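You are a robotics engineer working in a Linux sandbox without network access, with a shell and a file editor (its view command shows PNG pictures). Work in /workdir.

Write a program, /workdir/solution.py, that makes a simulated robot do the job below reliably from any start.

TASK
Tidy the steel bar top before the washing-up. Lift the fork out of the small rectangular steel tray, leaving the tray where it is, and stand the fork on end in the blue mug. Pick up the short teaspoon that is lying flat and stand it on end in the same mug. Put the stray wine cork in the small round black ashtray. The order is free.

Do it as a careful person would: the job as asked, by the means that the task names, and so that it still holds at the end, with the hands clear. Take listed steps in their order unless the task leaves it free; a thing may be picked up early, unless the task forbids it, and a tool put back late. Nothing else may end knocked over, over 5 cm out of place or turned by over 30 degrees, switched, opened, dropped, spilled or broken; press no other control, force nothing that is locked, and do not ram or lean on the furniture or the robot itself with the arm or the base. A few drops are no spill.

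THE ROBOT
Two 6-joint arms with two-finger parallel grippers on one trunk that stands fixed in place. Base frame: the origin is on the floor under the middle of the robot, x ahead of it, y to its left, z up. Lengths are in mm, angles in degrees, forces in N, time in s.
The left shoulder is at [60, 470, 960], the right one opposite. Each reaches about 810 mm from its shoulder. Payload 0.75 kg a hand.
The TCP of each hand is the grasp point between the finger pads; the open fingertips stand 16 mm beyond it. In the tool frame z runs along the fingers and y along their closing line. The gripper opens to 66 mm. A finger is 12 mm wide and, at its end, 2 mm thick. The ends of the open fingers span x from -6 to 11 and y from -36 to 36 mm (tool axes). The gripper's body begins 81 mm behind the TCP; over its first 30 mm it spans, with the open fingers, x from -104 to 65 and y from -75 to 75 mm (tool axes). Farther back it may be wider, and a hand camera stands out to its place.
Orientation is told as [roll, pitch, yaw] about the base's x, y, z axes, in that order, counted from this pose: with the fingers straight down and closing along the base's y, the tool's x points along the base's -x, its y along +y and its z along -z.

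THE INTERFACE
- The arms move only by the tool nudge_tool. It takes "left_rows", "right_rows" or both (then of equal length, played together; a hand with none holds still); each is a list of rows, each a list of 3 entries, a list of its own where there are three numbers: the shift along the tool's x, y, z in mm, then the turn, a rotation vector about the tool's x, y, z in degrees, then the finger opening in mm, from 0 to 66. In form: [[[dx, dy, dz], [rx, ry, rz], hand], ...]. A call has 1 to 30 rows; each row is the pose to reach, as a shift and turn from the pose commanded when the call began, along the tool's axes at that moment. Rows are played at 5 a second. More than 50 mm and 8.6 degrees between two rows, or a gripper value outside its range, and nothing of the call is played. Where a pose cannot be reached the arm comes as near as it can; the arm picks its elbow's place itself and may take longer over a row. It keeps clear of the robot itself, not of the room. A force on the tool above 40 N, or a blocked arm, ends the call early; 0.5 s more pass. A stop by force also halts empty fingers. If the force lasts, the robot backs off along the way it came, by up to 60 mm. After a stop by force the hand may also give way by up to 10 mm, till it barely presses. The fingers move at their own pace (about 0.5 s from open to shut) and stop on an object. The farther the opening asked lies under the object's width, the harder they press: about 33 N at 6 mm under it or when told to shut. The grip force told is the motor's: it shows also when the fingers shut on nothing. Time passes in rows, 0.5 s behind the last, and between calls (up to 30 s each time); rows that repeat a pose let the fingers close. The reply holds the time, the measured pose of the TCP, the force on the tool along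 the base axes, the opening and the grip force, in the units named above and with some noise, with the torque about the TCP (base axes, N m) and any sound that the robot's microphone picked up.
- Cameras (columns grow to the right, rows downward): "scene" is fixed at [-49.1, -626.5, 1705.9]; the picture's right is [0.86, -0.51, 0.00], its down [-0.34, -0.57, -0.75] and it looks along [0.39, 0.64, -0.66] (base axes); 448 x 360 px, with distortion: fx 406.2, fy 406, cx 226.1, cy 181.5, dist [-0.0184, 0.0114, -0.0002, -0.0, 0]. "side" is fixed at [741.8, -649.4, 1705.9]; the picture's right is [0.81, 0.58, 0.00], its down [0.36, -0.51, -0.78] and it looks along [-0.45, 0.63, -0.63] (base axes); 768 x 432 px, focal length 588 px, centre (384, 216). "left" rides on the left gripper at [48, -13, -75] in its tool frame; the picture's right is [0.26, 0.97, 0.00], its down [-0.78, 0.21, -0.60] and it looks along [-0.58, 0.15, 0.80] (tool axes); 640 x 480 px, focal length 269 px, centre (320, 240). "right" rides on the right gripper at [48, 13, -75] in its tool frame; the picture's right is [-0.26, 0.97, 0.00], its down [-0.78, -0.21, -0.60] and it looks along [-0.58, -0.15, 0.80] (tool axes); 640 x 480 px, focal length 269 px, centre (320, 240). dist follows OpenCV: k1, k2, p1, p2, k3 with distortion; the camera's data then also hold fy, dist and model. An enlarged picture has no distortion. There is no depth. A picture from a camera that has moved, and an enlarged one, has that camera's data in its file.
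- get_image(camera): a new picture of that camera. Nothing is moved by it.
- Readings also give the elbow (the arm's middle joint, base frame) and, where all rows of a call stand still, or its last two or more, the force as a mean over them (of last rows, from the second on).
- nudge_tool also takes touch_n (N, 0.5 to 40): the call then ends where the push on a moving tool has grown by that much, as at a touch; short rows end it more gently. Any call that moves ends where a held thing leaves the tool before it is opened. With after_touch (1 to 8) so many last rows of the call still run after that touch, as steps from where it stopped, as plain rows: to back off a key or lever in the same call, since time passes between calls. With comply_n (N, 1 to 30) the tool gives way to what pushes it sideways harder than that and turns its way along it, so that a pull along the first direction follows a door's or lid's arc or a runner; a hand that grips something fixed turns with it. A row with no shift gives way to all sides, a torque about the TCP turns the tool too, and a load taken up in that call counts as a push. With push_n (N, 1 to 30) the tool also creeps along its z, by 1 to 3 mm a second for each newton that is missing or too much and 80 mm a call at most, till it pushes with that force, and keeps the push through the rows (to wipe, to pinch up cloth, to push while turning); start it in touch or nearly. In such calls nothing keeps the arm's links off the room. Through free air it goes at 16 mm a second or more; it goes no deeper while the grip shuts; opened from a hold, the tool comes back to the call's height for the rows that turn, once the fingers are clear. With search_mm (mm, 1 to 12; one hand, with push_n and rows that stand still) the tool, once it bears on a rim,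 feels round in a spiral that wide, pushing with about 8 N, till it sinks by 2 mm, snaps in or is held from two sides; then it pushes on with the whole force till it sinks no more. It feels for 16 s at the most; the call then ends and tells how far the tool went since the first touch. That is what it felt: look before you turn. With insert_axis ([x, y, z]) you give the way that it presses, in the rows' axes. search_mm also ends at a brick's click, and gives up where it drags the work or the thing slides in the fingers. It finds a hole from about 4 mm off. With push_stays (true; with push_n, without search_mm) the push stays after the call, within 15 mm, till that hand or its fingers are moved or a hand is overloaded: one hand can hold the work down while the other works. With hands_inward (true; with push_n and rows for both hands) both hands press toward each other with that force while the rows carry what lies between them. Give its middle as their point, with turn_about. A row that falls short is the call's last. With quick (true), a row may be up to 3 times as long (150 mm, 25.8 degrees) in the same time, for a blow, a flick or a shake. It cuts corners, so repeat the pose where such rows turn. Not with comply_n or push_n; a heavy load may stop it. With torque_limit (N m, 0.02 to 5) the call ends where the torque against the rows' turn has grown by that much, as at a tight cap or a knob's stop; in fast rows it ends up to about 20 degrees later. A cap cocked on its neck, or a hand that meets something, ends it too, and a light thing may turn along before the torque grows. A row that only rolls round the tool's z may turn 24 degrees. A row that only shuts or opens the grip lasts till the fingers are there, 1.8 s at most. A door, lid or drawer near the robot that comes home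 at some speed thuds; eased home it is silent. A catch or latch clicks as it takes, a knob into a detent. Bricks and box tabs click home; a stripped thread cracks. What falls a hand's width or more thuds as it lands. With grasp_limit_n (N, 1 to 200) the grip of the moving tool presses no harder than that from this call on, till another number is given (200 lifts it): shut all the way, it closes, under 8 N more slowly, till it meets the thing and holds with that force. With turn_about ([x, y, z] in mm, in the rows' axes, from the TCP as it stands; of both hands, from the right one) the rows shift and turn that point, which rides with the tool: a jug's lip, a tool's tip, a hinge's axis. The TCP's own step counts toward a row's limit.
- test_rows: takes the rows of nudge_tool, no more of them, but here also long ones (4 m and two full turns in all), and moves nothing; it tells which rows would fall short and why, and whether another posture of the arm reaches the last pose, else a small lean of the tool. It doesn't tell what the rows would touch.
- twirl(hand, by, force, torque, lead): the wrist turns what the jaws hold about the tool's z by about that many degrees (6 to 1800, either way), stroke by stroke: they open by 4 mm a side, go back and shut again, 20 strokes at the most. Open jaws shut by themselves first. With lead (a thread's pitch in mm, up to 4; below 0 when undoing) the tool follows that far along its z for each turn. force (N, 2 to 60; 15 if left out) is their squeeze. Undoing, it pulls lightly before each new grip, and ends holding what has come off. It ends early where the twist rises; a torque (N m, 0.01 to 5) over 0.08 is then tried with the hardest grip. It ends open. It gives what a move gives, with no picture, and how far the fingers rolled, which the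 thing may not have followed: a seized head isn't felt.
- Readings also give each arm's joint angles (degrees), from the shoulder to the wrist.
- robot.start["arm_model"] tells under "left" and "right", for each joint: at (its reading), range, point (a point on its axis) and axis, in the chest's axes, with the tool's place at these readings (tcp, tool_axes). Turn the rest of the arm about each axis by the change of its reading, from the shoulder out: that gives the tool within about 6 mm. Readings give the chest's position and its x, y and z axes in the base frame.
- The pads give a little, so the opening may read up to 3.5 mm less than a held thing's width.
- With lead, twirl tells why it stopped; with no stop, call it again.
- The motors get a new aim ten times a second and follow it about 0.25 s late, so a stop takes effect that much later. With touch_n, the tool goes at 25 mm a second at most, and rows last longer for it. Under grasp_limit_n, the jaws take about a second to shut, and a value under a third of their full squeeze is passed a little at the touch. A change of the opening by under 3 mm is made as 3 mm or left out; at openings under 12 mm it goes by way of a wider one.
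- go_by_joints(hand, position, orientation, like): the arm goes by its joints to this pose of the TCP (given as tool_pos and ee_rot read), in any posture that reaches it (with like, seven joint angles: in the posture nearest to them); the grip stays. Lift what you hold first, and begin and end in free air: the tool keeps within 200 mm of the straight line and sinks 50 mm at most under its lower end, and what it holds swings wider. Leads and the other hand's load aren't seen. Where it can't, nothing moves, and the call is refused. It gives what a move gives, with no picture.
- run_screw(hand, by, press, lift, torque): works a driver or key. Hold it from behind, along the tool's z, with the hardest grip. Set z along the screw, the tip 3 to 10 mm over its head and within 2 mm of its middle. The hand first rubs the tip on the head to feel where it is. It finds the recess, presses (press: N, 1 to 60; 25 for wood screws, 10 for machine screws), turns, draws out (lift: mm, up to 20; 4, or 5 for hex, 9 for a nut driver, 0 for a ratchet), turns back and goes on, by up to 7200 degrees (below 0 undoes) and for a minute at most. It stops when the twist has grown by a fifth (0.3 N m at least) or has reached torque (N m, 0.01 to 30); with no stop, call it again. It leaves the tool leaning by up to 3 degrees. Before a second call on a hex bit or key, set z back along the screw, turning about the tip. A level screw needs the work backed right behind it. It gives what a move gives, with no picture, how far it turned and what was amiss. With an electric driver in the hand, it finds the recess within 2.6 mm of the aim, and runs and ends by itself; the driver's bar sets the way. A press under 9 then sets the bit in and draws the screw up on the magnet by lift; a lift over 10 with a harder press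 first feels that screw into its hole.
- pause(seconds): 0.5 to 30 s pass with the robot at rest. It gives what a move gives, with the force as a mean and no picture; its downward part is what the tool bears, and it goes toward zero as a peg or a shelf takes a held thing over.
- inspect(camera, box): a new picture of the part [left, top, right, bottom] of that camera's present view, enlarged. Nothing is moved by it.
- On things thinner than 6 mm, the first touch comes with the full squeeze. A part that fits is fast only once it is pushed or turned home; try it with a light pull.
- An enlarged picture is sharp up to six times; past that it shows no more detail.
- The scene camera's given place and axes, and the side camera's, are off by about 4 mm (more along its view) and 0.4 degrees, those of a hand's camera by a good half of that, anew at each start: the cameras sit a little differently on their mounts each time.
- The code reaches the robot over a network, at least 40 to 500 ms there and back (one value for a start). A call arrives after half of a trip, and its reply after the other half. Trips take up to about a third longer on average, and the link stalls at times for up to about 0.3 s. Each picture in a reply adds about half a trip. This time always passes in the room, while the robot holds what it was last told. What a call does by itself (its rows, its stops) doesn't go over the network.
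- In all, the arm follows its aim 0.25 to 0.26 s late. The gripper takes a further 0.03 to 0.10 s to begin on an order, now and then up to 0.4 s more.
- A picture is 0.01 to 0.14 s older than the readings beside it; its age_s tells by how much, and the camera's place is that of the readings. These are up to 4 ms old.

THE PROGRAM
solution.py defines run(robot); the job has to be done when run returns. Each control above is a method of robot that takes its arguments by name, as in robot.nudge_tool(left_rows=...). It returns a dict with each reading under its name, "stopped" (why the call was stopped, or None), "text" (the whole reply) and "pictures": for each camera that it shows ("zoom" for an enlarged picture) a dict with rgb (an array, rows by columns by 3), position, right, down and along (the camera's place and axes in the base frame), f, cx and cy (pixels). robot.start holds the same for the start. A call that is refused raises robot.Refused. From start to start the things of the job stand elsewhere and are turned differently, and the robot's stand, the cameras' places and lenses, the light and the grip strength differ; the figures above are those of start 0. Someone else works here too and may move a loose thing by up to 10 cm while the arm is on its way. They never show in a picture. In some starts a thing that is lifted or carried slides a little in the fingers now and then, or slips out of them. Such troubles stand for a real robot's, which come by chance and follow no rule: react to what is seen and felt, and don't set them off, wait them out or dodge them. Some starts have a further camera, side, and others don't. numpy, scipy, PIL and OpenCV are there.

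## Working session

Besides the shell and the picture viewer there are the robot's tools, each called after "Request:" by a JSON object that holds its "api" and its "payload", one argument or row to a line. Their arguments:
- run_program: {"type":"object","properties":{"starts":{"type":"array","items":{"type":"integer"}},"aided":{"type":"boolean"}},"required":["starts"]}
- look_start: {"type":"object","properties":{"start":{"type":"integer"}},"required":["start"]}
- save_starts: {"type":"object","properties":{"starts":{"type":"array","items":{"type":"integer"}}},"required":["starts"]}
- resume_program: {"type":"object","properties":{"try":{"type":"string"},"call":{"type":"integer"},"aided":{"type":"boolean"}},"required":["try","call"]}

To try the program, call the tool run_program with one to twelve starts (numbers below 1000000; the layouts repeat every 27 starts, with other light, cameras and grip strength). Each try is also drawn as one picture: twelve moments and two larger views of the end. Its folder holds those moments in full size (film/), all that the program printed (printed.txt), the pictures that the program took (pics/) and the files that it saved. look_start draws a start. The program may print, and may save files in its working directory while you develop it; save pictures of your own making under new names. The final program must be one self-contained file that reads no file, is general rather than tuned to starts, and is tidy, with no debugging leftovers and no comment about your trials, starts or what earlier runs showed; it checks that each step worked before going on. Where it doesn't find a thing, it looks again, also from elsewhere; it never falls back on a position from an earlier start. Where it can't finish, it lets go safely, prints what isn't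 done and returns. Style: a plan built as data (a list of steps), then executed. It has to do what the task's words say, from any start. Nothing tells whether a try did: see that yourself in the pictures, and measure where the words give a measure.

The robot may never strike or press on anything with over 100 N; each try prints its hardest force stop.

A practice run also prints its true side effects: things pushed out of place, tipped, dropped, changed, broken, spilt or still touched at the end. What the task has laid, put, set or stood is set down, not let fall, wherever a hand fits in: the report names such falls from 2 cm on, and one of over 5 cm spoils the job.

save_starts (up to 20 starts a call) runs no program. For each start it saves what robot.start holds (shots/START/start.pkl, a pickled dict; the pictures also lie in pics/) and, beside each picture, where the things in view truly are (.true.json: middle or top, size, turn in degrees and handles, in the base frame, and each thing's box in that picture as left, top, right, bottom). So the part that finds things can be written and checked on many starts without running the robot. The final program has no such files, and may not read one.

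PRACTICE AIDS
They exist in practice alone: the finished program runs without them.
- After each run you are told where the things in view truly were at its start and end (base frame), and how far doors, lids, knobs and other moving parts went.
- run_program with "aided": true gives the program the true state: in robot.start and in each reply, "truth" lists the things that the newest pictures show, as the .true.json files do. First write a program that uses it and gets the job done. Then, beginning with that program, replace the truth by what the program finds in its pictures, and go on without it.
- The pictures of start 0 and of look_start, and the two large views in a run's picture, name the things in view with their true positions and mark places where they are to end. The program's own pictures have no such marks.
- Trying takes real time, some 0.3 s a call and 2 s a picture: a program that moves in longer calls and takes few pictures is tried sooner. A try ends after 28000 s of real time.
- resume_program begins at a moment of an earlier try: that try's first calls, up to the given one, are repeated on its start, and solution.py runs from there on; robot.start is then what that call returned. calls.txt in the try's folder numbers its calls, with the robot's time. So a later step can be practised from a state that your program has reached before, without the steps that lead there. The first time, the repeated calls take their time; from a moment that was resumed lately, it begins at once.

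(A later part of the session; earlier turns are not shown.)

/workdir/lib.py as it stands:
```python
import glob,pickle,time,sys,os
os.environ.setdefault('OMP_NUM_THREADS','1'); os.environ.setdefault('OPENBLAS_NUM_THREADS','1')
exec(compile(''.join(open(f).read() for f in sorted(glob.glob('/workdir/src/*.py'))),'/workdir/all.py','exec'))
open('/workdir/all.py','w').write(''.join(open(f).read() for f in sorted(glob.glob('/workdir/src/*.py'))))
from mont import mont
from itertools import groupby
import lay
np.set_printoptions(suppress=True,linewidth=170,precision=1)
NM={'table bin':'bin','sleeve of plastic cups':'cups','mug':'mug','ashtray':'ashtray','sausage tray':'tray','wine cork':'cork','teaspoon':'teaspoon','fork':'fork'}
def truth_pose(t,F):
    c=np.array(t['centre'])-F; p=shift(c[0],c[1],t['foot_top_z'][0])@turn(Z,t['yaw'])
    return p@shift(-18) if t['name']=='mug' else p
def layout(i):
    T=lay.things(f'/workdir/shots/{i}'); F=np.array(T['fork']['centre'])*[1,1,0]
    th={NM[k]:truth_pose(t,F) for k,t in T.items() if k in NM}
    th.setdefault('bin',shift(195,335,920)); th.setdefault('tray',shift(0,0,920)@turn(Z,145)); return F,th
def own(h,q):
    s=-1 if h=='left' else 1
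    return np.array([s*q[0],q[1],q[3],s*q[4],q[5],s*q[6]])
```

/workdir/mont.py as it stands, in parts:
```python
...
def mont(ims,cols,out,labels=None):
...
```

```bash
cd /workdir; cat > t72.py <<'E'
from show import *
ims=[];labs=[]
for d in sorted(glob.glob(f'runs/{sys.argv[1]}_start*')):
    im=cv2.imread(sorted(glob.glob(d+'/film/11_*'))[0]); hsv=cv2.cvtColor(im,cv2.COLOR_BGR2HSV)
    ims.append(cv2.resize(im,(400,320),interpolation=cv2.INTER_AREA)); labs.append(d.split('start')[1])
mont(ims,4,'v/ends.png',labs)
E
python t72.py 041
```

```text
(no output)
```

View /workdir/v/ends.png

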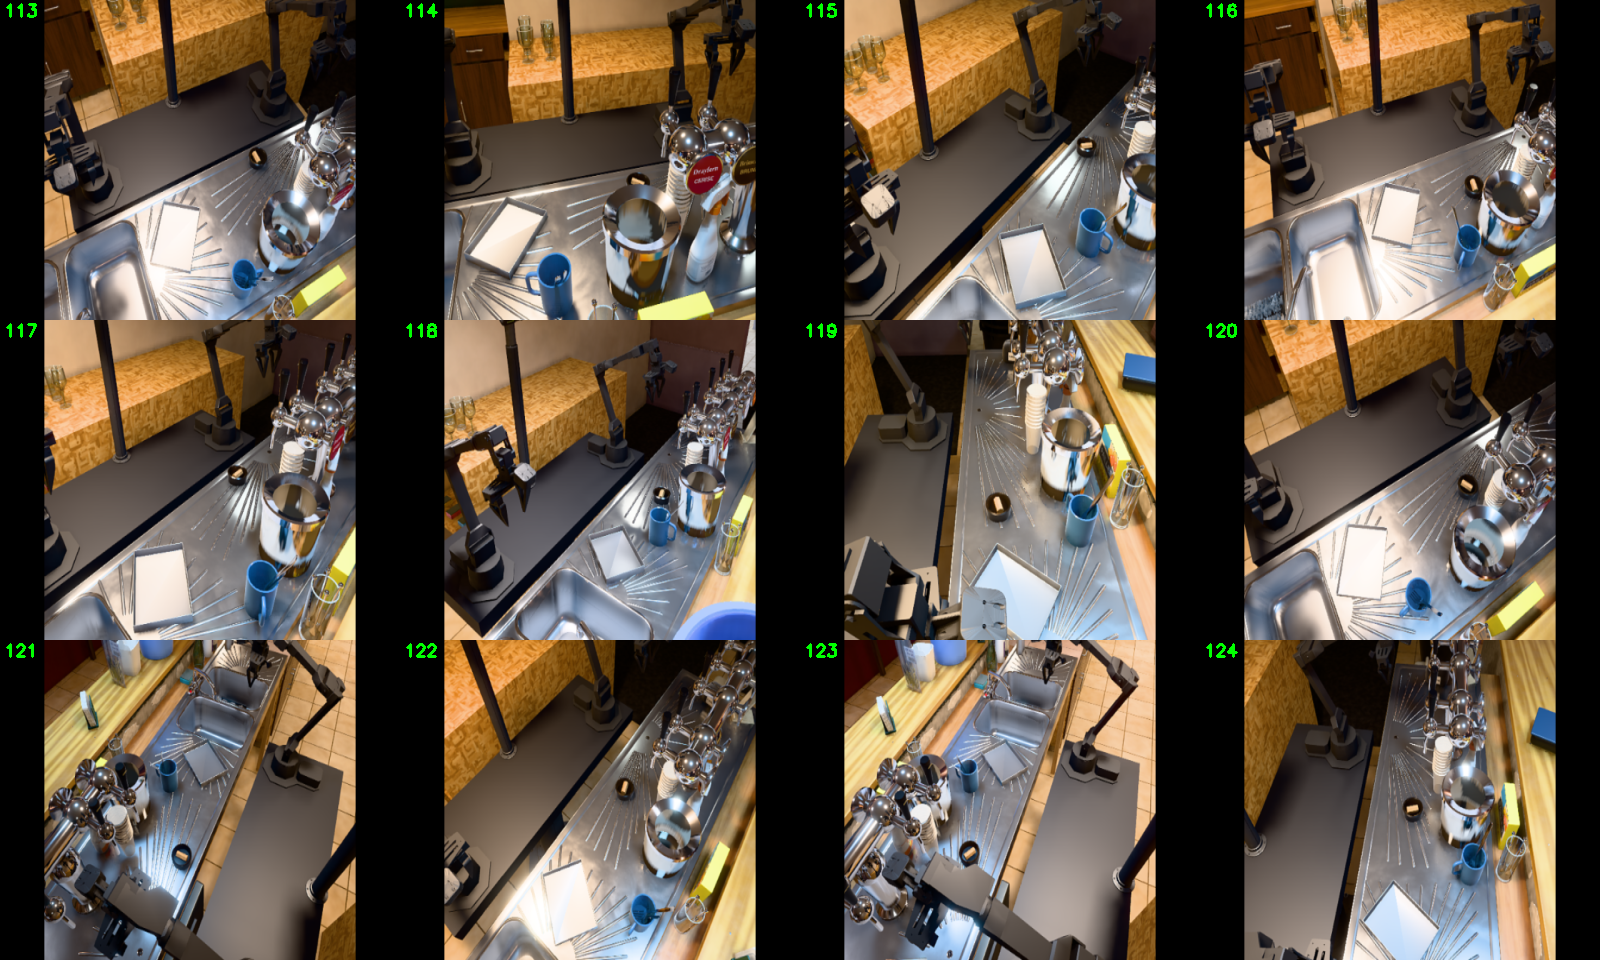

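Request:
{"api": "run_program", "payload": {
  "starts": [125,126,127,128,129,130,131,132,133,134,135,136]
}}

```text
start 125: the program ran to its end; ended at 318 s after 185 calls; force stops 0; side effects: none; picture: runs/042_start125/film.png
truly, at the start (base frame, mm): fork middle [420.0, -230.0, 935.0], turned 178.0 degrees; mug middle [630.0, -66.0, 968.0], turned 12.0 degrees; teaspoon middle [407.0, -24.0, 927.0], turned -54.0 degrees; wine cork middle [407.0, 166.0, 931.0], turned -91.0 degrees; ashtray middle [315.0, 171.0, 934.0], turned 96.0 degrees; white beer tap middle [470.0, 535.0, 1275.0], turned to -0.0 degrees (shut 0.0, open 50.0); dark beer tap middle [470.0, 335.0, 1275.0], turned to 0.0 degrees (shut 0.0, open 50.0); amber beer tap middle [470.0, 690.0, 1275.0], turned to 0.0 degrees (shut 0.0, open 50.0); cherry beer tap middle [470.0, 225.0, 1275.0], turned to -0.0 degrees (shut 0.0, open 50.0); sleeve of plastic cups middle [525.0, 250.0, 1020.0], turned 0.0 degrees; sink spout middle [602.0, -602.0, 1035.0], turned to -26.0 degrees (shut -42.0, open 42.0); sausage tray middle [420.0, -230.0, 932.0], turned 145.0 degrees; spray bottle middle [635.0, 285.0, 1039.0], turned -70.0 degrees; hot tap middle [679.0, -581.0, 967.0], turned to 0.0 degrees (shut 0.0, open 180.0)
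truly, at the end (base frame, mm): fork middle [630.0, -51.0, 1007.0], turned -129.0 degrees; mug middle [630.0, -67.0, 968.0], turned 12.0 degrees; teaspoon middle [635.0, -52.0, 994.0], turned -175.0 degrees; wine cork middle [316.0, 174.0, 939.0], turned -93.0 degrees; ashtray middle [315.0, 173.0, 934.0], turned 96.0 degrees; white beer tap middle [470.0, 535.0, 1275.0], turned to -0.0 degrees (shut 0.0, open 50.0); dark beer tap middle [470.0, 335.0, 1275.0], turned to 0.0 degrees (shut 0.0, open 50.0); amber beer tap middle [470.0, 690.0, 1275.0], turned to 0.0 degrees (shut 0.0, open 50.0); cherry beer tap middle [470.0, 225.0, 1275.0], turned to -0.0 degrees (shut 0.0, open 50.0); sleeve of plastic cups middle [525.0, 250.0, 1020.0], turned 0.0 degrees; sink spout middle [602.0, -602.0, 1035.0], turned to -26.0 degrees (shut -42.0, open 42.0); sausage tray middle [421.0, -230.0, 932.0], turned 145.0 degrees; spray bottle middle [635.0, 285.0, 1039.0], turned -70.0 degrees
truly, parts that move: white beer tap turns from 0 (shut) to 50 (open) degrees: -0 at the start, -0 to -0 on the way, -0 at the end; dark beer tap turns from 0 (shut) to 50 (open) degrees: 0 at the start, 0 to 0 on the way, 0 at the end; amber beer tap turns from 0 (shut) to 50 (open) degrees: 0 at the start, 0 to 0 on the way, 0 at the end; cherry beer tap turns from 0 (shut) to 50 (open) degrees: -0 at the start, -0 to -0 on the way, -0 at the end; sink spout turns from -42 (shut) to 42 (open) degrees: -26 at the start, -26 to -26 on the way, -26 at the end; hot tap turns from 0 (shut) to 180 (open) degrees: 0 at the start, 0 to 0 on the way, 0 at the end; spray bottle trigger turns from 0 (shut) to 20 (open) degrees: -0 at the start, -0 to -0 on the way, -0 at the end; bucket handle turns from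 0 (shut) to 240 (open) degrees: -0 at the start, -0 to -0 on the way, -0 at the end
Setback: the cork is not seen under the hand

start 126: the program ran to its end; ended at 248 s after 157 calls; force stops 0; side effects: none; picture: runs/042_start126/film.png
truly, at the start (base frame, mm): fork middle [470.0, -280.0, 935.0], turned 178.0 degrees; mug middle [672.0, -147.0, 968.0], turned -55.0 degrees; teaspoon middle [384.0, -106.0, 928.0], turned 170.0 degrees; wine cork middle [427.0, 66.0, 931.0], turned -93.0 degrees; ashtray middle [391.0, 215.0, 934.0], turned -76.0 degrees; white beer tap middle [520.0, 485.0, 1275.0], turned to -0.0 degrees (shut 0.0, open 50.0); amber beer tap middle [520.0, 640.0, 1275.0], turned to 0.0 degrees (shut 0.0, open 50.0); dark beer tap middle [520.0, 285.0, 1275.0], turned to 0.0 degrees (shut 0.0, open 50.0); sausage tray middle [470.0, -280.0, 932.0], turned 145.0 degrees; cherry beer tap middle [520.0, 175.0, 1275.0], turned to -0.0 degrees (shut 0.0, open 50.0); sleeve of plastic cups middle [575.0, 200.0, 1020.0], turned 0.0 degrees; spray bottle trigger middle [675.0, 263.0, 1113.0], turned to -0.0 degrees (shut 0.0, open 20.0)
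truly, at the end (base frame, mm): fork middle [681.0, -125.0, 1011.0], turned -163.0 degrees; mug middle [672.0, -147.0, 968.0], turned -55.0 degrees; teaspoon middle [685.0, -128.0, 991.0], turned -165.0 degrees; wine cork middle [387.0, 221.0, 939.0], turned -165.0 degrees; ashtray middle [389.0, 219.0, 934.0], turned -76.0 degrees; white beer tap middle [520.0, 485.0, 1275.0], turned to -0.0 degrees (shut 0.0, open 50.0); dark beer tap middle [520.0, 285.0, 1275.0], turned to 0.0 degrees (shut 0.0, open 50.0); sausage tray middle [471.0, -279.0, 932.0], turned 145.0 degrees; cherry beer tap middle [520.0, 175.0, 1275.0], turned to -0.0 degrees (shut 0.0, open 50.0); sleeve of plastic cups middle [575.0, 200.0, 1020.0], turned 0.0 degrees; sink spout middle [652.0, -652.0, 1035.0], turned to -26.0 degrees (shut -42.0, open 42.0); spray bottle trigger middle [675.0, 263.0, 1113.0], turned to -0.0 degrees (shut 0.0, open 20.0)
truly, parts that move: white beer tap turns from 0 (shut) to 50 (open) degrees: -0 at the start, -0 to -0 on the way, -0 at the end; amber beer tap turns from 0 (shut) to 50 (open) degrees: 0 at the start, 0 to 0 on the way, 0 at the end; dark beer tap turns from 0 (shut) to 50 (open) degrees: 0 at the start, 0 to 0 on the way, 0 at the end; cherry beer tap turns from 0 (shut) to 50 (open) degrees: -0 at the start, -0 to -0 on the way, -0 at the end; spray bottle trigger turns from 0 (shut) to 20 (open) degrees: -0 at the start, -0 to -0 on the way, -0 at the end; sink spout turns from -42 (shut) to 42 (open) degrees: -26 at the start, -26 to -26 on the way, -26 at the end; hot tap turns from 0 (shut) to 180 (open) degrees: 0 at the start, 0 to 0 on the way, 0 at the end

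start 127: the program ran to its end; ended at 253 s after 161 calls; force stops 0; side effects: none; picture: runs/042_start127/film.png
truly, at the start (base frame, mm): fork middle [470.0, -130.0, 935.0], turned 178.0 degrees; mug middle [587.0, 40.0, 968.0], turned 0.0 degrees; teaspoon middle [436.0, 44.0, 927.0], turned 12.0 degrees; wine cork middle [438.0, 170.0, 931.0], turned 21.0 degrees; ashtray middle [442.0, 262.0, 934.0], turned 147.0 degrees; cherry beer tap middle [520.0, 325.0, 1275.0], turned to -0.0 degrees (shut 0.0, open 50.0); dark beer tap middle [520.0, 435.0, 1275.0], turned to 0.0 degrees (shut 0.0, open 50.0); sleeve of plastic cups middle [575.0, 350.0, 1020.0], turned 0.0 degrees; sink spout middle [652.0, -502.0, 1035.0], turned to -26.0 degrees (shut -42.0, open 42.0); table bin middle [665.0, 205.0, 1005.0], turned 0.0 degrees; sausage tray middle [470.0, -130.0, 932.0], turned 145.0 degrees
truly, at the end (base frame, mm): fork middle [593.0, 53.0, 1008.0], turned -147.0 degrees; mug middle [587.0, 40.0, 968.0], turned 0.0 degrees; teaspoon middle [580.0, 30.0, 983.0], turned 170.0 degrees; wine cork middle [439.0, 265.0, 939.0], turned 48.0 degrees; ashtray middle [443.0, 263.0, 934.0], turned 148.0 degrees; dark beer tap middle [520.0, 435.0, 1275.0], turned to 0.0 degrees (shut 0.0, open 50.0); cherry beer tap middle [520.0, 325.0, 1275.0], turned to -0.0 degrees (shut 0.0, open 50.0); white beer tap middle [520.0, 635.0, 1275.0], turned to -0.0 degrees (shut 0.0, open 50.0); sleeve of plastic cups middle [575.0, 350.0, 1020.0], turned 0.0 degrees; sink spout middle [652.0, -502.0, 1035.0], turned to -26.0 degrees (shut -42.0, open 42.0); spray bottle trigger middle [675.0, 413.0, 1113.0], turned to -0.0 degrees (shut 0.0,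 open 20.0); amber beer tap middle [520.0, 790.0, 1275.0], turned to 0.0 degrees (shut 0.0, open 50.0); spray bottle middle [685.0, 385.0, 1039.0], turned -70.0 degrees
truly, parts that move: cherry beer tap turns from 0 (shut) to 50 (open) degrees: -0 at the start, -0 to -0 on the way, -0 at the end; dark beer tap turns from 0 (shut) to 50 (open) degrees: 0 at the start, 0 to 0 on the way, 0 at the end; sink spout turns from -42 (shut) to 42 (open) degrees: -26 at the start, -26 to -26 on the way, -26 at the end; white beer tap turns from 0 (shut) to 50 (open) degrees: -0 at the start, -0 to -0 on the way, -0 at the end; spray bottle trigger turns from 0 (shut) to 20 (open) degrees: -0 at the start, -0 to -0 on the way, -0 at the end; amber beer tap turns from 0 (shut) to 50 (open) degrees: 0 at the start, 0 to 0 on the way, 0 at the end; hot tap turns from 0 (shut) to 180 (open) degrees: 0 at the start, 0 to 0 on the way, 0 at the end
Setback: the cork is not seen under the hand

start 128: the program ran to its end; ended at 337 s after 168 calls; force stops 0; side effects: none; picture: runs/042_start128/film.png
truly, at the start (base frame, mm): fork middle [420.0, -230.0, 935.0], turned 178.0 degrees; mug middle [641.0, -71.0, 968.0], turned -126.0 degrees; teaspoon middle [341.0, -43.0, 927.0], turned 150.0 degrees; wine cork middle [319.0, 59.0, 931.0], turned -76.0 degrees; ashtray middle [348.0, 277.0, 934.0], turned -149.0 degrees; cherry beer tap middle [470.0, 225.0, 1275.0], turned to -0.0 degrees (shut 0.0, open 50.0); dark beer tap middle [470.0, 335.0, 1275.0], turned to 0.0 degrees (shut 0.0, open 50.0); sleeve of plastic cups middle [525.0, 250.0, 1020.0], turned 0.0 degrees; sink spout middle [602.0, -602.0, 1035.0], turned to -26.0 degrees (shut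 -42.0, open 42.0); sausage tray middle [420.0, -230.0, 932.0], turned 145.0 degrees; table bin middle [615.0, 105.0, 1005.0], turned 0.0 degrees; spray bottle trigger middle [625.0, 313.0, 1113.0], turned to -0.0 degrees (shut 0.0, open 20.0); hot tap middle [679.0, -581.0, 967.0], turned to 0.0 degrees (shut 0.0, open 180.0); spray bottle middle [635.0, 285.0, 1039.0], turned -70.0 degrees
truly, at the end (base frame, mm): fork middle [674.0, -46.0, 1007.0], turned -157.0 degrees; mug middle [641.0, -71.0, 968.0], turned -126.0 degrees; teaspoon middle [677.0, -54.0, 993.0], turned -170.0 degrees; wine cork middle [347.0, 278.0, 939.0], turned -166.0 degrees; ashtray middle [348.0, 277.0, 934.0], turned -149.0 degrees; white beer tap middle [470.0, 535.0, 1275.0], turned to -0.0 degrees (shut 0.0, open 50.0); dark beer tap middle [470.0, 335.0, 1275.0], turned to 0.0 degrees (shut 0.0, open 50.0); amber beer tap middle [470.0, 690.0, 1275.0], turned to 0.0 degrees (shut 0.0, open 50.0); cherry beer tap middle [470.0, 225.0, 1275.0], turned to -0.0 degrees (shut 0.0, open 50.0); sleeve of plastic cups middle [525.0, 250.0, 1020.0], turned 0.0 degrees; sink spout middle [602.0, -602.0, 1035.0], turned to -26.0 degrees (shut -42.0, open 42.0); spray bottle trigger middle [625.0, 313.0, 1113.0], turned to -0.0 degrees (shut 0.0, open 20.0); sausage tray middle [421.0, -229.0, 932.0], turned 145.0 degrees; spray bottle middle [635.0, 285.0, 1039.0], turned -70.0 degrees
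truly, parts that move: cherry beer tap turns from 0 (shut) to 50 (open) degrees: -0 at the start, -0 to -0 on the way, -0 at the end; dark beer tap turns from 0 (shut) to 50 (open) degrees: 0 at the start, 0 to 0 on the way, 0 at the end; sink spout turns from -42 (shut) to 42 (open) degrees: -26 at the start, -26 to -26 on the way, -26 at the end; spray bottle trigger turns from 0 (shut) to 20 (open) degrees: -0 at the start, -0 to -0 on the way, -0 at the end; hot tap turns from 0 (shut) to 180 (open) degrees: 0 at the start, 0 to 0 on the way, 0 at the end; white beer tap turns from 0 (shut) to 50 (open) degrees: -0 at the start, -0 to -0 on the way, -0 at the end; amber beer tap turns from 0 (shut) to 50 (open) degrees: 0 at the start, 0 to 0 on the way, 0 at the end
Setback: the cork is not seen under the hand

start 129: the program ran to its end; ended at 245 s after 153 calls; force stops 0; side effects: none; picture: runs/042_start129/film.png
truly, at the start (base frame, mm): fork middle [420.0, -180.0, 935.0], turned 178.0 degrees; mug middle [537.0, -10.0, 968.0], turned 0.0 degrees; teaspoon middle [345.0, 16.0, 927.0], turned -2.0 degrees; wine cork middle [453.0, 226.0, 931.0], turned -124.0 degrees; ashtray middle [336.0, 298.0, 934.0], turned -31.0 degrees; cherry beer tap middle [470.0, 275.0, 1275.0], turned to -0.0 degrees (shut 0.0, open 50.0); dark beer tap middle [470.0, 385.0, 1275.0], turned to 0.0 degrees (shut 0.0, open 50.0); sink spout middle [602.0, -552.0, 1035.0], turned to -26.0 degrees (shut -42.0, open 42.0); sleeve of plastic cups middle [525.0, 300.0, 1020.0], turned 0.0 degrees; sausage tray middle [420.0, -180.0, 932.0], turned 145.0 degrees; table bin middle [615.0, 155.0, 1005.0], turned 0.0 degrees; hot tap middle [679.0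, -531.0, 967.0], turned to 0.0 degrees (shut 0.0, open 180.0)
truly, at the end (base frame, mm): fork middle [538.0, 10.0, 1008.0], turned -142.0 degrees; mug middle [537.0, -10.0, 968.0], turned 0.0 degrees; teaspoon middle [543.0, -20.0, 992.0], turned 167.0 degrees; wine cork middle [333.0, 297.0, 939.0], turned -59.0 degrees; ashtray middle [333.0, 296.0, 934.0], turned -31.0 degrees; dark beer tap middle [470.0, 385.0, 1275.0], turned to 0.0 degrees (shut 0.0, open 50.0); white beer tap middle [470.0, 585.0, 1275.0], turned to -0.0 degrees (shut 0.0, open 50.0); cherry beer tap middle [470.0, 275.0, 1275.0], turned to -0.0 degrees (shut 0.0, open 50.0); sleeve of plastic cups middle [525.0, 300.0, 1020.0], turned 0.0 degrees; sink spout middle [602.0, -552.0, 1035.0], turned to -26.0 degrees (shut -42.0, open 42.0); spray bottle middle [635.0, 335.0, 1039.0], turned -70.0 degrees; sausage tray middle [419.0, -185.0, 932.0], turned 144.0 degrees; hot tap middle [679.0, -531.0, 967.0], turned to 0.0 degrees (shut 0.0, open 180.0)
truly, parts that move: cherry beer tap turns from 0 (shut) to 50 (open) degrees: -0 at the start, -0 to -0 on the way, -0 at the end; dark beer tap turns from 0 (shut) to 50 (open) degrees: 0 at the start, 0 to 0 on the way, 0 at the end; sink spout turns from -42 (shut) to 42 (open) degrees: -26 at the start, -26 to -26 on the way, -26 at the end; hot tap turns from 0 (shut) to 180 (open) degrees: 0 at the start, 0 to 0 on the way, 0 at the end; white beer tap turns from 0 (shut) to 50 (open) degrees: -0 at the start, -0 to -0 on the way, -0 at the end; spray bottle trigger turns from 0 (shut) to 20 (open) degrees: -0 at the start, -0 to -0 on the way, -0 at the end

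start 130: the program ran to its end; ended at 266 s after 161 calls; force stops 0; side effects: none; picture: runs/042_start130/film.png
truly, at the start (base frame, mm): fork middle [420.0, -230.0, 935.0], turned 178.0 degrees; mug middle [628.0, -69.0, 968.0], turned -27.0 degrees; teaspoon middle [406.0, -74.0, 927.0], turned -177.0 degrees; wine cork middle [392.0, -24.0, 931.0], turned 4.0 degrees; ashtray middle [418.0, 186.0, 934.0], turned 8.0 degrees; white beer tap middle [470.0, 535.0, 1275.0], turned to -0.0 degrees (shut 0.0, open 50.0); dark beer tap middle [470.0, 335.0, 1275.0], turned to 0.0 degrees (shut 0.0, open 50.0); amber beer tap middle [470.0, 690.0, 1275.0], turned to 0.0 degrees (shut 0.0, open 50.0); cherry beer tap middle [470.0, 225.0, 1275.0], turned to -0.0 degrees (shut 0.0, open 50.0); sausage tray middle [420.0, -230.0, 932.0], turned 145.0 degrees; sleeve of plastic cups middle [525.0, 250.0, 1020.0], turned 0.0 degrees; spray bottle trigger middle [625.0, 313.0, 1113.0], turned to -0.0 degrees (shut 0.0, open 20.0); spray bottle middle [635.0, 285.0, 1039.0], turned -70.0 degrees
truly, at the end (base frame, mm): fork middle [638.0, -53.0, 1008.0], turned -171.0 degrees; mug middle [628.0, -69.0, 968.0], turned -27.0 degrees; teaspoon middle [638.0, -63.0, 992.0], turned -179.0 degrees; wine cork middle [416.0, 190.0, 939.0], turned 76.0 degrees; ashtray middle [418.0, 186.0, 934.0], turned 8.0 degrees; white beer tap middle [470.0, 535.0, 1275.0], turned to -0.0 degrees (shut 0.0, open 50.0); dark beer tap middle [470.0, 335.0, 1275.0], turned to 0.0 degrees (shut 0.0, open 50.0); amber beer tap middle [470.0, 690.0, 1275.0], turned to 0.0 degrees (shut 0.0, open 50.0); cherry beer tap middle [470.0, 225.0, 1275.0], turned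 to -0.0 degrees (shut 0.0, open 50.0); sleeve of plastic cups middle [525.0, 250.0, 1020.0], turned 0.0 degrees; sink spout middle [602.0, -602.0, 1035.0], turned to -26.0 degrees (shut -42.0, open 42.0); sausage tray middle [421.0, -224.0, 932.0], turned 146.0 degrees; spray bottle trigger middle [625.0, 313.0, 1113.0], turned to -0.0 degrees (shut 0.0, open 20.0); spray bottle middle [635.0, 285.0, 1039.0], turned -70.0 degrees
truly, parts that move: white beer tap turns from 0 (shut) to 50 (open) degrees: -0 at the start, -0 to -0 on the way, -0 at the end; dark beer tap turns from 0 (shut) to 50 (open) degrees: 0 at the start, 0 to 0 on the way, 0 at the end; amber beer tap turns from 0 (shut) to 50 (open) degrees: 0 at the start, 0 to 0 on the way, 0 at the end; cherry beer tap turns from 0 (shut) to 50 (open) degrees: -0 at the start, -0 to -0 on the way, -0 at the end; spray bottle trigger turns from 0 (shut) to 20 (open) degrees: -0 at the start, -0 to -0 on the way, -0 at the end; sink spout turns from -42 (shut) to 42 (open) degrees: -26 at the start, -26 to -26 on the way, -26 at the end; hot tap turns from 0 (shut) to 180 (open) degrees: 0 at the start, 0 to 0 on the way, 0 at the end

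start 131: the program ran to its end; ended at 271 s after 159 calls; force stops 0; side effects: none; picture: runs/042_start131/film.png
truly, at the start (base frame, mm): fork middle [470.0, -180.0, 935.0], turned 178.0 degrees; mug middle [587.0, -10.0, 968.0], turned 0.0 degrees; teaspoon middle [421.0, -2.0, 927.0], turned 160.0 degrees; wine cork middle [486.0, 259.0, 931.0], turned 94.0 degrees; ashtray middle [388.0, 139.0, 934.0], turned 64.0 degrees; cherry beer tap middle [520.0, 275.0, 1275.0], turned to -0.0 degrees (shut 0.0, open 50.0); dark beer tap middle [520.0, 385.0, 1275.0], turned to 0.0 degrees (shut 0.0, open 50.0); sink spout middle [652.0, -552.0, 1035.0], turned to -26.0 degrees (shut -42.0, open 42.0); sleeve of plastic cups middle [575.0, 300.0, 1020.0], turned 0.0 degrees; sausage tray middle [470.0, -180.0, 932.0], turned 145.0 degrees
truly, at the end (base frame, mm): fork middle [594.0, -2.0, 1007.0], turned -162.0 degrees; mug middle [587.0, -10.0, 968.0], turned 0.0 degrees; teaspoon middle [598.0, -6.0, 993.0], turned 148.0 degrees; wine cork middle [387.0, 142.0, 939.0], turned 66.0 degrees; ashtray middle [388.0, 139.0, 934.0], turned 64.0 degrees; dark beer tap middle [520.0, 385.0, 1275.0], turned to 0.0 degrees (shut 0.0, open 50.0); cherry beer tap middle [520.0, 275.0, 1275.0], turned to -0.0 degrees (shut 0.0, open 50.0); sleeve of plastic cups middle [575.0, 300.0, 1020.0], turned 0.0 degrees; sink spout middle [652.0, -552.0, 1035.0], turned to -26.0 degrees (shut -42.0, open 42.0); sausage tray middle [471.0, -175.0, 932.0], turned 146.0 degrees
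truly, parts that move: cherry beer tap turns from 0 (shut) to 50 (open) degrees: -0 at the start, -0 to -0 on the way, -0 at the end; dark beer tap turns from 0 (shut) to 50 (open) degrees: 0 at the start, 0 to 0 on the way, 0 at the end; sink spout turns from -42 (shut) to 42 (open) degrees: -26 at the start, -26 to -26 on the way, -26 at the end; hot tap turns from 0 (shut) to 180 (open) degrees: 0 at the start, 0 to 0 on the way, 0 at the end
Setback: the teaspoon is not seen under the hand

start 132: the program ran to its end; ended at 500 s after 234 calls; force stops 0; side effects: none; picture: runs/042_start132/film.png
truly, at the start (base frame, mm): fork middle [470.0, -130.0, 935.0], turned 178.0 degrees; mug middle [587.0, 40.0, 968.0], turned 0.0 degrees; teaspoon middle [445.0, 26.0, 927.0], turned 176.0 degrees; wine cork middle [436.0, 82.0, 931.0], turned -100.0 degrees; ashtray middle [362.0, 364.0, 934.0], turned 131.0 degrees; cherry beer tap middle [520.0, 325.0, 1275.0], turned to -0.0 degrees (shut 0.0, open 50.0); dark beer tap middle [520.0, 435.0, 1275.0], turned to 0.0 degrees (shut 0.0, open 50.0); sleeve of plastic cups middle [575.0, 350.0, 1020.0], turned 0.0 degrees; sink spout middle [652.0, -502.0, 1035.0], turned to -26.0 degrees (shut -42.0, open 42.0); table bin middle [665.0, 205.0, 1005.0], turned 0.0 degrees; sausage tray middle [470.0, -130.0, 932.0], turned 145.0 degrees; spray bottle trigger middle [675.0, 413.0, 1113.0], turned to -0.0 degrees (shut 0.0, open 20.0)
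truly, at the end (base frame, mm): fork middle [590.0, 56.0, 1007.0], turned -144.0 degrees; mug middle [587.0, 40.0, 968.0], turned 0.0 degrees; teaspoon middle [598.0, 30.0, 994.0], turned 117.0 degrees; wine cork middle [359.0, 368.0, 939.0], turned -167.0 degrees; ashtray middle [362.0, 368.0, 934.0], turned 134.0 degrees; dark beer tap middle [520.0, 435.0, 1275.0], turned to 0.0 degrees (shut 0.0, open 50.0); cherry beer tap middle [520.0, 325.0, 1275.0], turned to -0.0 degrees (shut 0.0, open 50.0); white beer tap middle [520.0, 635.0, 1275.0], turned to -0.0 degrees (shut 0.0, open 50.0); sleeve of plastic cups middle [575.0, 350.0, 1020.0], turned 0.0 degrees; sink spout middle [652.0, -502.0, 1035.0], turned to -26.0 degrees (shut -42.0, open 42.0); amber beer tap middle [520.0, 790.0, 1275.0], turned to 0.0 degrees (shut 0.0, open 50.0); spray bottle middle [685.0, 385.0, 1039.0], turned -70.0 degrees
truly, parts that move: cherry beer tap turns from 0 (shut) to 50 (open) degrees: -0 at the start, -0 to -0 on the way, -0 at the end; dark beer tap turns from 0 (shut) to 50 (open) degrees: 0 at the start, 0 to 0 on the way, 0 at the end; sink spout turns from -42 (shut) to 42 (open) degrees: -26 at the start, -26 to -26 on the way, -26 at the end; spray bottle trigger turns from 0 (shut) to 20 (open) degrees: -0 at the start, -0 to -0 on the way, -0 at the end; white beer tap turns from 0 (shut) to 50 (open) degrees: -0 at the start, -0 to -0 on the way, -0 at the end; amber beer tap turns from 0 (shut) to 50 (open) degrees: 0 at the start, 0 to 0 on the way, 0 at the end; hot tap turns from 0 (shut) to 180 (open) degrees: 0 at the start, 0 to 0 on the way, 0 at the end
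Setback: the cork is not seen under the hand
Setback: the left arm stopped: stopped in row 7 (left hand): the held thing left the tool; the commanded pose is now the measured one

start 133: the program ran to its end; ended at 506 s after 282 calls; force stops 0; side effects: none; picture: runs/042_start133/film.png
truly, at the start (base frame, mm): fork middle [470.0, -230.0, 935.0], turned 178.0 degrees; mug middle [587.0, -60.0, 968.0], turned 0.0 degrees; teaspoon middle [381.0, -29.0, 928.0], turned -171.0 degrees; wine cork middle [478.0, 215.0, 931.0], turned -108.0 degrees; ashtray middle [379.0, 216.0, 934.0], turned -58.0 degrees; dark beer tap middle [520.0, 335.0, 1275.0], turned to 0.0 degrees (shut 0.0, open 50.0); cherry beer tap middle [520.0, 225.0, 1275.0], turned to -0.0 degrees (shut 0.0, open 50.0); sleeve of plastic cups middle [575.0, 250.0, 1020.0], turned 0.0 degrees; sausage tray middle [470.0, -230.0, 932.0], turned 145.0 degrees; sink spout middle [652.0, -602.0, 1035.0], turned to -26.0 degrees (shut -42.0, open 42.0); spray bottle trigger middle [675.0, 313.0, 1113.0], turned to -0.0 degrees (shut 0.0, open 20.0)
truly, at the end (base frame, mm): fork middle [595.0, -49.0, 1008.0], turned -170.0 degrees; mug middle [587.0, -60.0, 968.0], turned 0.0 degrees; teaspoon middle [570.0, -85.0, 991.0], turned 51.0 degrees; wine cork middle [377.0, 218.0, 939.0], turned -61.0 degrees; ashtray middle [375.0, 214.0, 934.0], turned -58.0 degrees; dark beer tap middle [520.0, 335.0, 1275.0], turned to 0.0 degrees (shut 0.0, open 50.0); cherry beer tap middle [520.0, 225.0, 1275.0], turned to -0.0 degrees (shut 0.0, open 50.0); sausage tray middle [469.0, -235.0, 932.0], turned 144.0 degrees; sleeve of plastic cups middle [575.0, 250.0, 1020.0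], turned 0.0 degrees; sink spout middle [652.0, -602.0, 1035.0], turned to -26.0 degrees (shut -42.0, open 42.0)
truly, parts that move: dark beer tap turns from 0 (shut) to 50 (open) degrees: 0 at the start, 0 to 0 on the way, 0 at the end; cherry beer tap turns from 0 (shut) to 50 (open) degrees: -0 at the start, -0 to -0 on the way, -0 at the end; sink spout turns from -42 (shut) to 42 (open) degrees: -26 at the start, -26 to -26 on the way, -26 at the end; spray bottle trigger turns from 0 (shut) to 20 (open) degrees: -0 at the start, -0 to -0 on the way, -0 at the end; hot tap turns from 0 (shut) to 180 (open) degrees: 0 at the start, 0 to 0 on the way, 0 at the end
Setback: the fingers have not closed on the teaspoon
Setback: the right arm stopped: stopped in row 7 (right hand): the held thing left the tool; the commanded pose is now the measured one
Setback: the left arm stopped: stopped in row 8 (left hand): the held thing left the tool; the commanded pose is now the measured one
Setback: the fork has caught on something

start 134: the program ran to its end; ended at 335 s after 192 calls; force stops 0; side effects: none; picture: runs/042_start134/film.png
truly, at the start (base frame, mm): fork middle [420.0, -130.0, 935.0], turned 178.0 degrees; mug middle [551.0, 58.0, 968.0], turned -178.0 degrees; teaspoon middle [370.0, 30.0, 927.0], turned -180.0 degrees; wine cork middle [452.0, 135.0, 931.0], turned -3.0 degrees; ashtray middle [334.0, 277.0, 934.0], turned -154.0 degrees; cherry beer tap middle [470.0, 325.0, 1275.0], turned to -0.0 degrees (shut 0.0, open 50.0); dark beer tap middle [470.0, 435.0, 1275.0], turned to 0.0 degrees (shut 0.0, open 50.0); sleeve of plastic cups middle [525.0, 350.0, 1020.0], turned 0.0 degrees; sink spout middle [602.0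, -502.0, 1035.0], turned to -26.0 degrees (shut -42.0, open 42.0); table bin middle [615.0, 205.0, 1005.0], turned 0.0 degrees; hot tap middle [679.0, -481.0, 967.0], turned to 0.0 degrees (shut 0.0, open 180.0); sausage tray middle [420.0, -130.0, 932.0], turned 145.0 degrees; spray bottle middle [635.0, 385.0, 1039.0], turned -70.0 degrees; cold tap middle [679.0, -607.0, 967.0], turned to -0.0 degrees (shut 0.0, open 180.0)
truly, at the end (base frame, mm): fork middle [585.0, 74.0, 1010.0], turned -134.0 degrees; mug middle [551.0, 58.0, 968.0], turned -177.0 degrees; teaspoon middle [590.0, 68.0, 989.0], turned 147.0 degrees; wine cork middle [336.0, 275.0, 939.0], turned 101.0 degrees; ashtray middle [334.0, 277.0, 934.0], turned -153.0 degrees; dark beer tap middle [470.0, 435.0, 1275.0], turned to 0.0 degrees (shut 0.0, open 50.0); cherry beer tap middle [470.0, 325.0, 1275.0], turned to -0.0 degrees (shut 0.0, open 50.0); sleeve of plastic cups middle [525.0, 350.0, 1020.0], turned 0.0 degrees; sink spout middle [602.0, -502.0, 1035.0], turned to -26.0 degrees (shut -42.0, open 42.0); spray bottle middle [635.0, 385.0, 1039.0], turned -70.0 degrees; hot tap middle [679.0, -481.0, 967.0], turned to 0.0 degrees (shut 0.0, open 180.0); sausage tray middle [420.0, -130.0, 932.0], turned 145.0 degrees
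truly, parts that move: cherry beer tap turns from 0 (shut) to 50 (open) degrees: -0 at the start, -0 to -0 on the way, -0 at the end; dark beer tap turns from 0 (shut) to 50 (open) degrees: 0 at the start, 0 to 0 on the way, 0 at the end; sink spout turns from -42 (shut) to 42 (open) degrees: -26 at the start, -26 to -26 on the way, -26 at the end; hot tap turns from 0 (shut) to 180 (open) degrees: 0 at the start, 0 to 0 on the way, 0 at the end; cold tap turns from 0 (shut) to 180 (open) degrees: -0 at the start, -0 to -0 on the way, -0 at the end; white beer tap turns from 0 (shut) to 50 (open) degrees: -0 at the start, -0 to -0 on the way, -0 at the end; amber beer tap turns from 0 (shut) to 50 (open) degrees: 0 at the start, 0 to 0 on the way, 0 at the end
Setback: the cork is not seen under the hand

start 135: the program ran to its end; ended at 314 s after 176 calls; force stops 0; side effects: none; picture: runs/042_start135/film.png
truly, at the start (base frame, mm): fork middle [420.0, -180.0, 935.0], turned 178.0 degrees; mug middle [621.0, -10.0, 968.0], turned 84.0 degrees; teaspoon middle [367.0, 0.0, 927.0], turned 172.0 degrees; wine cork middle [310.0, 82.0, 931.0], turned 46.0 degrees; ashtray middle [342.0, 320.0, 934.0], turned 47.0 degrees; cherry beer tap middle [470.0, 275.0, 1275.0], turned to -0.0 degrees (shut 0.0, open 50.0); dark beer tap middle [470.0, 385.0, 1275.0], turned to 0.0 degrees (shut 0.0, open 50.0); sleeve of plastic cups middle [525.0, 300.0, 1020.0], turned 0.0 degrees; sink spout middle [602.0, -552.0, 1035.0], turned to -26.0 degrees (shut -42.0, open 42.0); table bin middle [615.0, 155.0, 1005.0], turned 0.0 degrees; sausage tray middle [420.0, -180.0, 932.0], turned 145.0 degrees; spray bottle middle [635.0, 335.0, 1039.0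], turned -70.0 degrees; hot tap middle [679.0, -531.0, 967.0], turned to 0.0 degrees (shut 0.0, open 180.0)
truly, at the end (base frame, mm): fork middle [643.0, -16.0, 1007.0], turned -158.0 degrees; mug middle [621.0, -10.0, 968.0], turned 84.0 degrees; teaspoon middle [645.0, -24.0, 993.0], turned -167.0 degrees; wine cork middle [337.0, 321.0, 939.0], turned 77.0 degrees; ashtray middle [338.0, 320.0, 934.0], turned 47.0 degrees; dark beer tap middle [470.0, 385.0, 1275.0], turned to 0.0 degrees (shut 0.0, open 50.0); cherry beer tap middle [470.0, 275.0, 1275.0], turned to -0.0 degrees (shut 0.0, open 50.0); sleeve of plastic cups middle [525.0, 300.0, 1020.0], turned 0.0 degrees; sink spout middle [602.0, -552.0, 1035.0], turned to -26.0 degrees (shut -42.0, open 42.0); sausage tray middle [421.0, -178.0, 932.0], turned 145.0 degrees; spray bottle middle [635.0, 335.0, 1039.0], turned -70.0 degrees
truly, parts that move: cherry beer tap turns from 0 (shut) to 50 (open) degrees: -0 at the start, -0 to -0 on the way, -0 at the end; dark beer tap turns from 0 (shut) to 50 (open) degrees: 0 at the start, 0 to 0 on the way, 0 at the end; sink spout turns from -42 (shut) to 42 (open) degrees: -26 at the start, -26 to -26 on the way, -26 at the end; hot tap turns from 0 (shut) to 180 (open) degrees: 0 at the start, 0 to 0 on the way, 0 at the end; spray bottle trigger turns from 0 (shut) to 20 (open) degrees: -0 at the start, -0 to -0 on the way, -0 at the end

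start 136: the program ran to its end; ended at 1262 s after 530 calls; force stops 0; side effects: none; picture: runs/042_start136/film.png
truly, at the start (base frame, mm): fork middle [520.0, -130.0, 935.0], turned 178.0 degrees; mug middle [635.0, 57.0, 968.0], turned 6.0 degrees; teaspoon middle [473.0, 60.0, 927.0], turned 14.0 degrees; wine cork middle [513.0, 135.0, 931.0], turned 87.0 degrees; ashtray middle [412.0, 231.0, 934.0], turned 125.0 degrees; cherry beer tap middle [570.0, 325.0, 1275.0], turned to -0.0 degrees (shut 0.0, open 50.0); sink spout middle [702.0, -502.0, 1035.0], turned to -26.0 degrees (shut -42.0, open 42.0); dark beer tap middle [570.0, 435.0, 1275.0], turned to 0.0 degrees (shut 0.0, open 50.0)
truly, at the end (base frame, mm): fork middle [632.0, 26.0, 1016.0], turned 118.0 degrees; mug middle [635.0, 57.0, 968.0], turned 5.0 degrees; teaspoon middle [605.0, 61.0, 984.0], turned 10.0 degrees; wine cork middle [412.0, 231.0, 939.0], turned 28.0 degrees; ashtray middle [412.0, 231.0, 934.0], turned 125.0 degrees; dark beer tap middle [570.0, 435.0, 1275.0], turned to 0.0 degrees (shut 0.0, open 50.0); cherry beer tap middle [570.0, 325.0, 1275.0], turned to -0.0 degrees (shut 0.0, open 50.0); white beer tap middle [570.0, 635.0, 1275.0], turned to -0.0 degrees (shut 0.0, open 50.0); sleeve of plastic cups middle [625.0, 350.0, 1020.0], turned 0.0 degrees; amber beer tap middle [570.0, 790.0, 1275.0], turned to 0.0 degrees (shut 0.0, open 50.0); sink spout middle [702.0, -502.0, 1035.0], turned to -26.0 degrees (shut -42.0, open 42.0)
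truly, parts that move: cherry beer tap turns from 0 (shut) to 50 (open) degrees: -0 at the start, -0 to -0 on the way, -0 at the end; sink spout turns from -42 (shut) to 42 (open) degrees: -26 at the start, -26 to -26 on the way, -26 at the end; dark beer tap turns from 0 (shut) to 50 (open) degrees: 0 at the start, 0 to 0 on the way, 0 at the end; white beer tap turns from 0 (shut) to 50 (open) degrees: -0 at the start, -0 to -0 on the way, -0 at the end; amber beer tap turns from 0 (shut) to 50 (open) degrees: 0 at the start, 0 to 0 on the way, 0 at the end; hot tap turns from 0 (shut) to 180 (open) degrees: 0 at the start, 0 to 0 on the way, 0 at the end; spray bottle trigger turns from 0 (shut) to 20 (open) degrees: -0 at the start, -0 to -0 on the way, -0 at the end
The teaspoon, let go in the mug, is not clearly seen there, nor anywhere else
Setback: the fork has caught on something
Setback: the fork has caught on something
Setback: the fork has caught on something
Setback: the left arm stopped: stopped in row 9 (left hand): the held thing left the tool; the commanded pose is now the measured one
Setback: the fork has caught on something
Setback: the left arm stopped: stopped in row 12 (left hand): the held thing left the tool; the commanded pose is now the measured one
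Setback: the left arm stopped: stopped in row 8 (left hand): the held thing left the tool; the commanded pose is now the measured one
```

View /workdir/runs/042_start136/film.png

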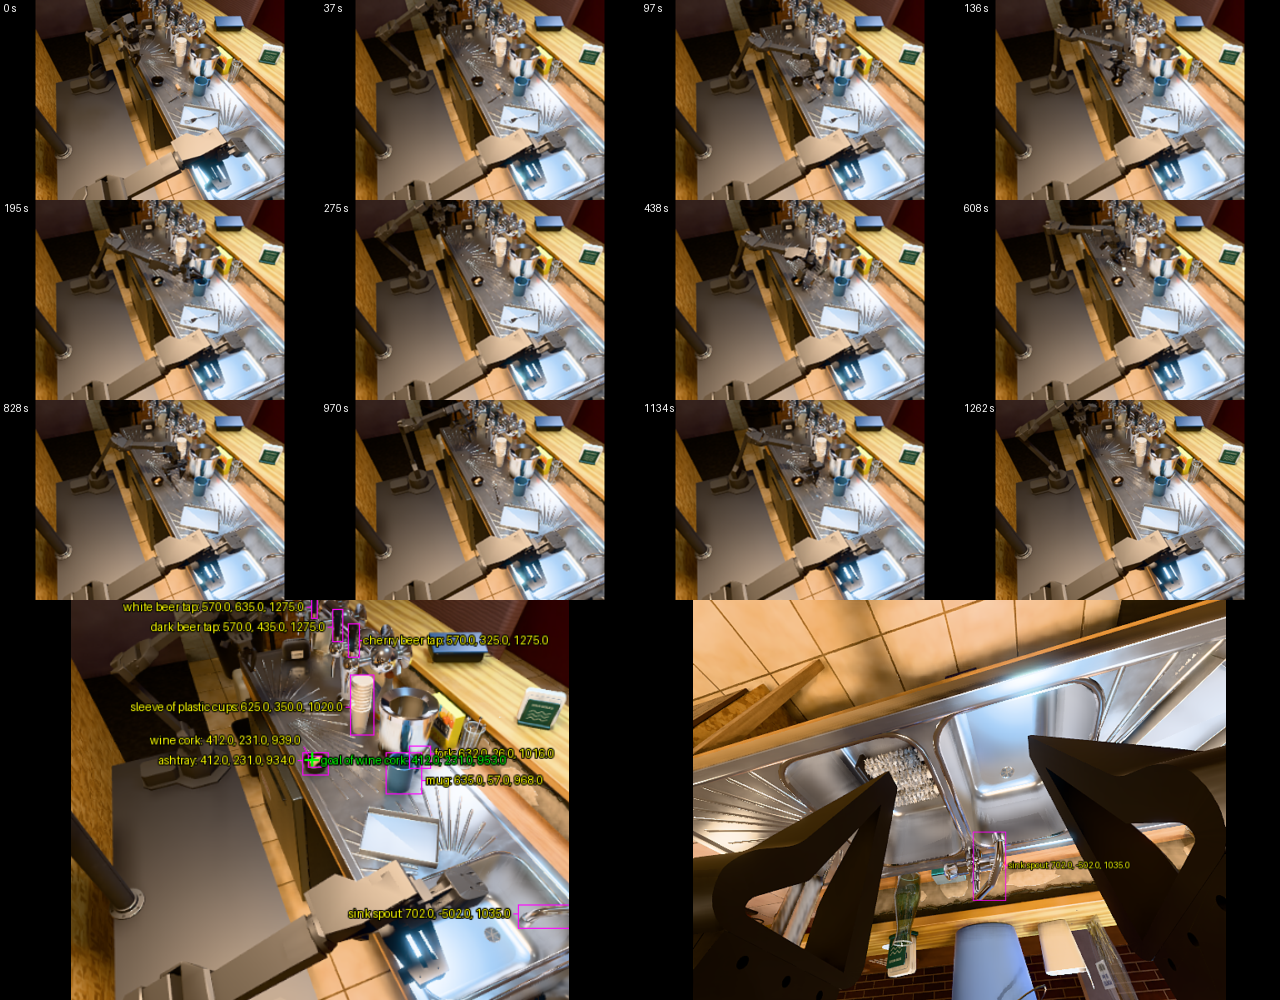

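```bash
cd /workdir; for n in 1 28 55 82 109 136; do for d in runs/*_start$n; do [ -f $d/printed.txt ] && echo "$d: $(grep -c caught $d/printed.txt) caught, $(grep -c 'held thing' $d/printed.txt) slips, $(wc -l < $d/calls.txt) calls"; done; done; grep -H caught runs/*/printed.txt | cut -d: -f1 | uniq -c; ls runs/042_start136/pics | grep png | grep -v zoom | tr '\n' ' '
```

```text
runs/008_start1: 0 caught, 0 slips, 102 calls
runs/012_start28: 0 caught, 0 slips, 197 calls
runs/014_start28: 0 caught, 0 slips, 199 calls
runs/017_start55: 0 caught, 0 slips, 193 calls
runs/020_start82: 0 caught, 0 slips, 189 calls
runs/033_start109: 0 caught, 1 slips, 266 calls
runs/042_start136: 4 caught, 3 slips, 530 calls
      1 runs/014_start34/printed.txt
      1 runs/019_start65/printed.txt
      2 runs/026_start91/printed.txt
      4 runs/030_start91/printed.txt
      1 runs/031_start91/printed.txt
      1 runs/036_start5/printed.txt
      2 runs/041_start118/printed.txt
      1 runs/042_start133/printed.txt
      4 runs/042_start136/printed.txt
000_left.png 000_right.png 000_scene.png 000_side.png 006_left.png 007_right.png 016_right.png 019_right.png 024_left.png 027_left.png 037_left.png 043_left.png 057_left.png 070_left.png 078_left.png 083_left.png 088_left.png 105_left.png 121_left.png 129_left.png 134_left.png 140_left.png 147_right.png 149_right.png 153_left.png 155_left.png 164_right.png 168_right.png 213_left.png 217_left.png 235_left.png 243_left.png 265_left.png 270_left.png 286_left.png 308_left.png 313_left.png 329_right.png 331_right.png 334_left.png 336_left.png 344_right.png 346_right.png 349_left.png 351_left.png 360_left.png 364_left.png 395_left.png 400_left.png 415_left.png 437_left.png 441_left.png 457_right.png 459_right.png 463_left.png 465_left.png 473_left.png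 477_left.png 493_right.png 495_right.png 498_left.png 500_left.png 509_left.png 513_left.png 539_left.png 543_left.png 559_left.png 574_left.png 582_left.png 
```

```bash
cd /workdir && cmp solution.py final_v7.py && echo same && wc -l solution.py && python -m py_compile solution.py && echo compiles; grep -nE "open\(|pickle|np\.load|imread|imwrite|truth" solution.py; ls runs | tail -30; cat t72.py
```

```text
same
1649 solution.py
compiles
035_start8
036_start5
037_start12
038_start5
039_start12
040_start12
041_start113
041_start114
041_start115
041_start116
041_start117
041_start118
041_start119
041_start120
041_start121
041_start122
041_start123
041_start124
042_start125
042_start126
042_start127
042_start128
042_start129
042_start130
042_start131
042_start132
042_start133
042_start134
042_start135
042_start136
from show import *
ims=[];labs=[]
for d in sorted(glob.glob(f'runs/{sys.argv[1]}_start*')):
    im=cv2.imread(sorted(glob.glob(d+'/film/11_*'))[0]); hsv=cv2.cvtColor(im,cv2.COLOR_BGR2HSV)
    ims.append(cv2.resize(im,(400,320),interpolation=cv2.INTER_AREA)); labs.append(d.split('start')[1])
mont(ims,4,'v/ends.png',labs)
```

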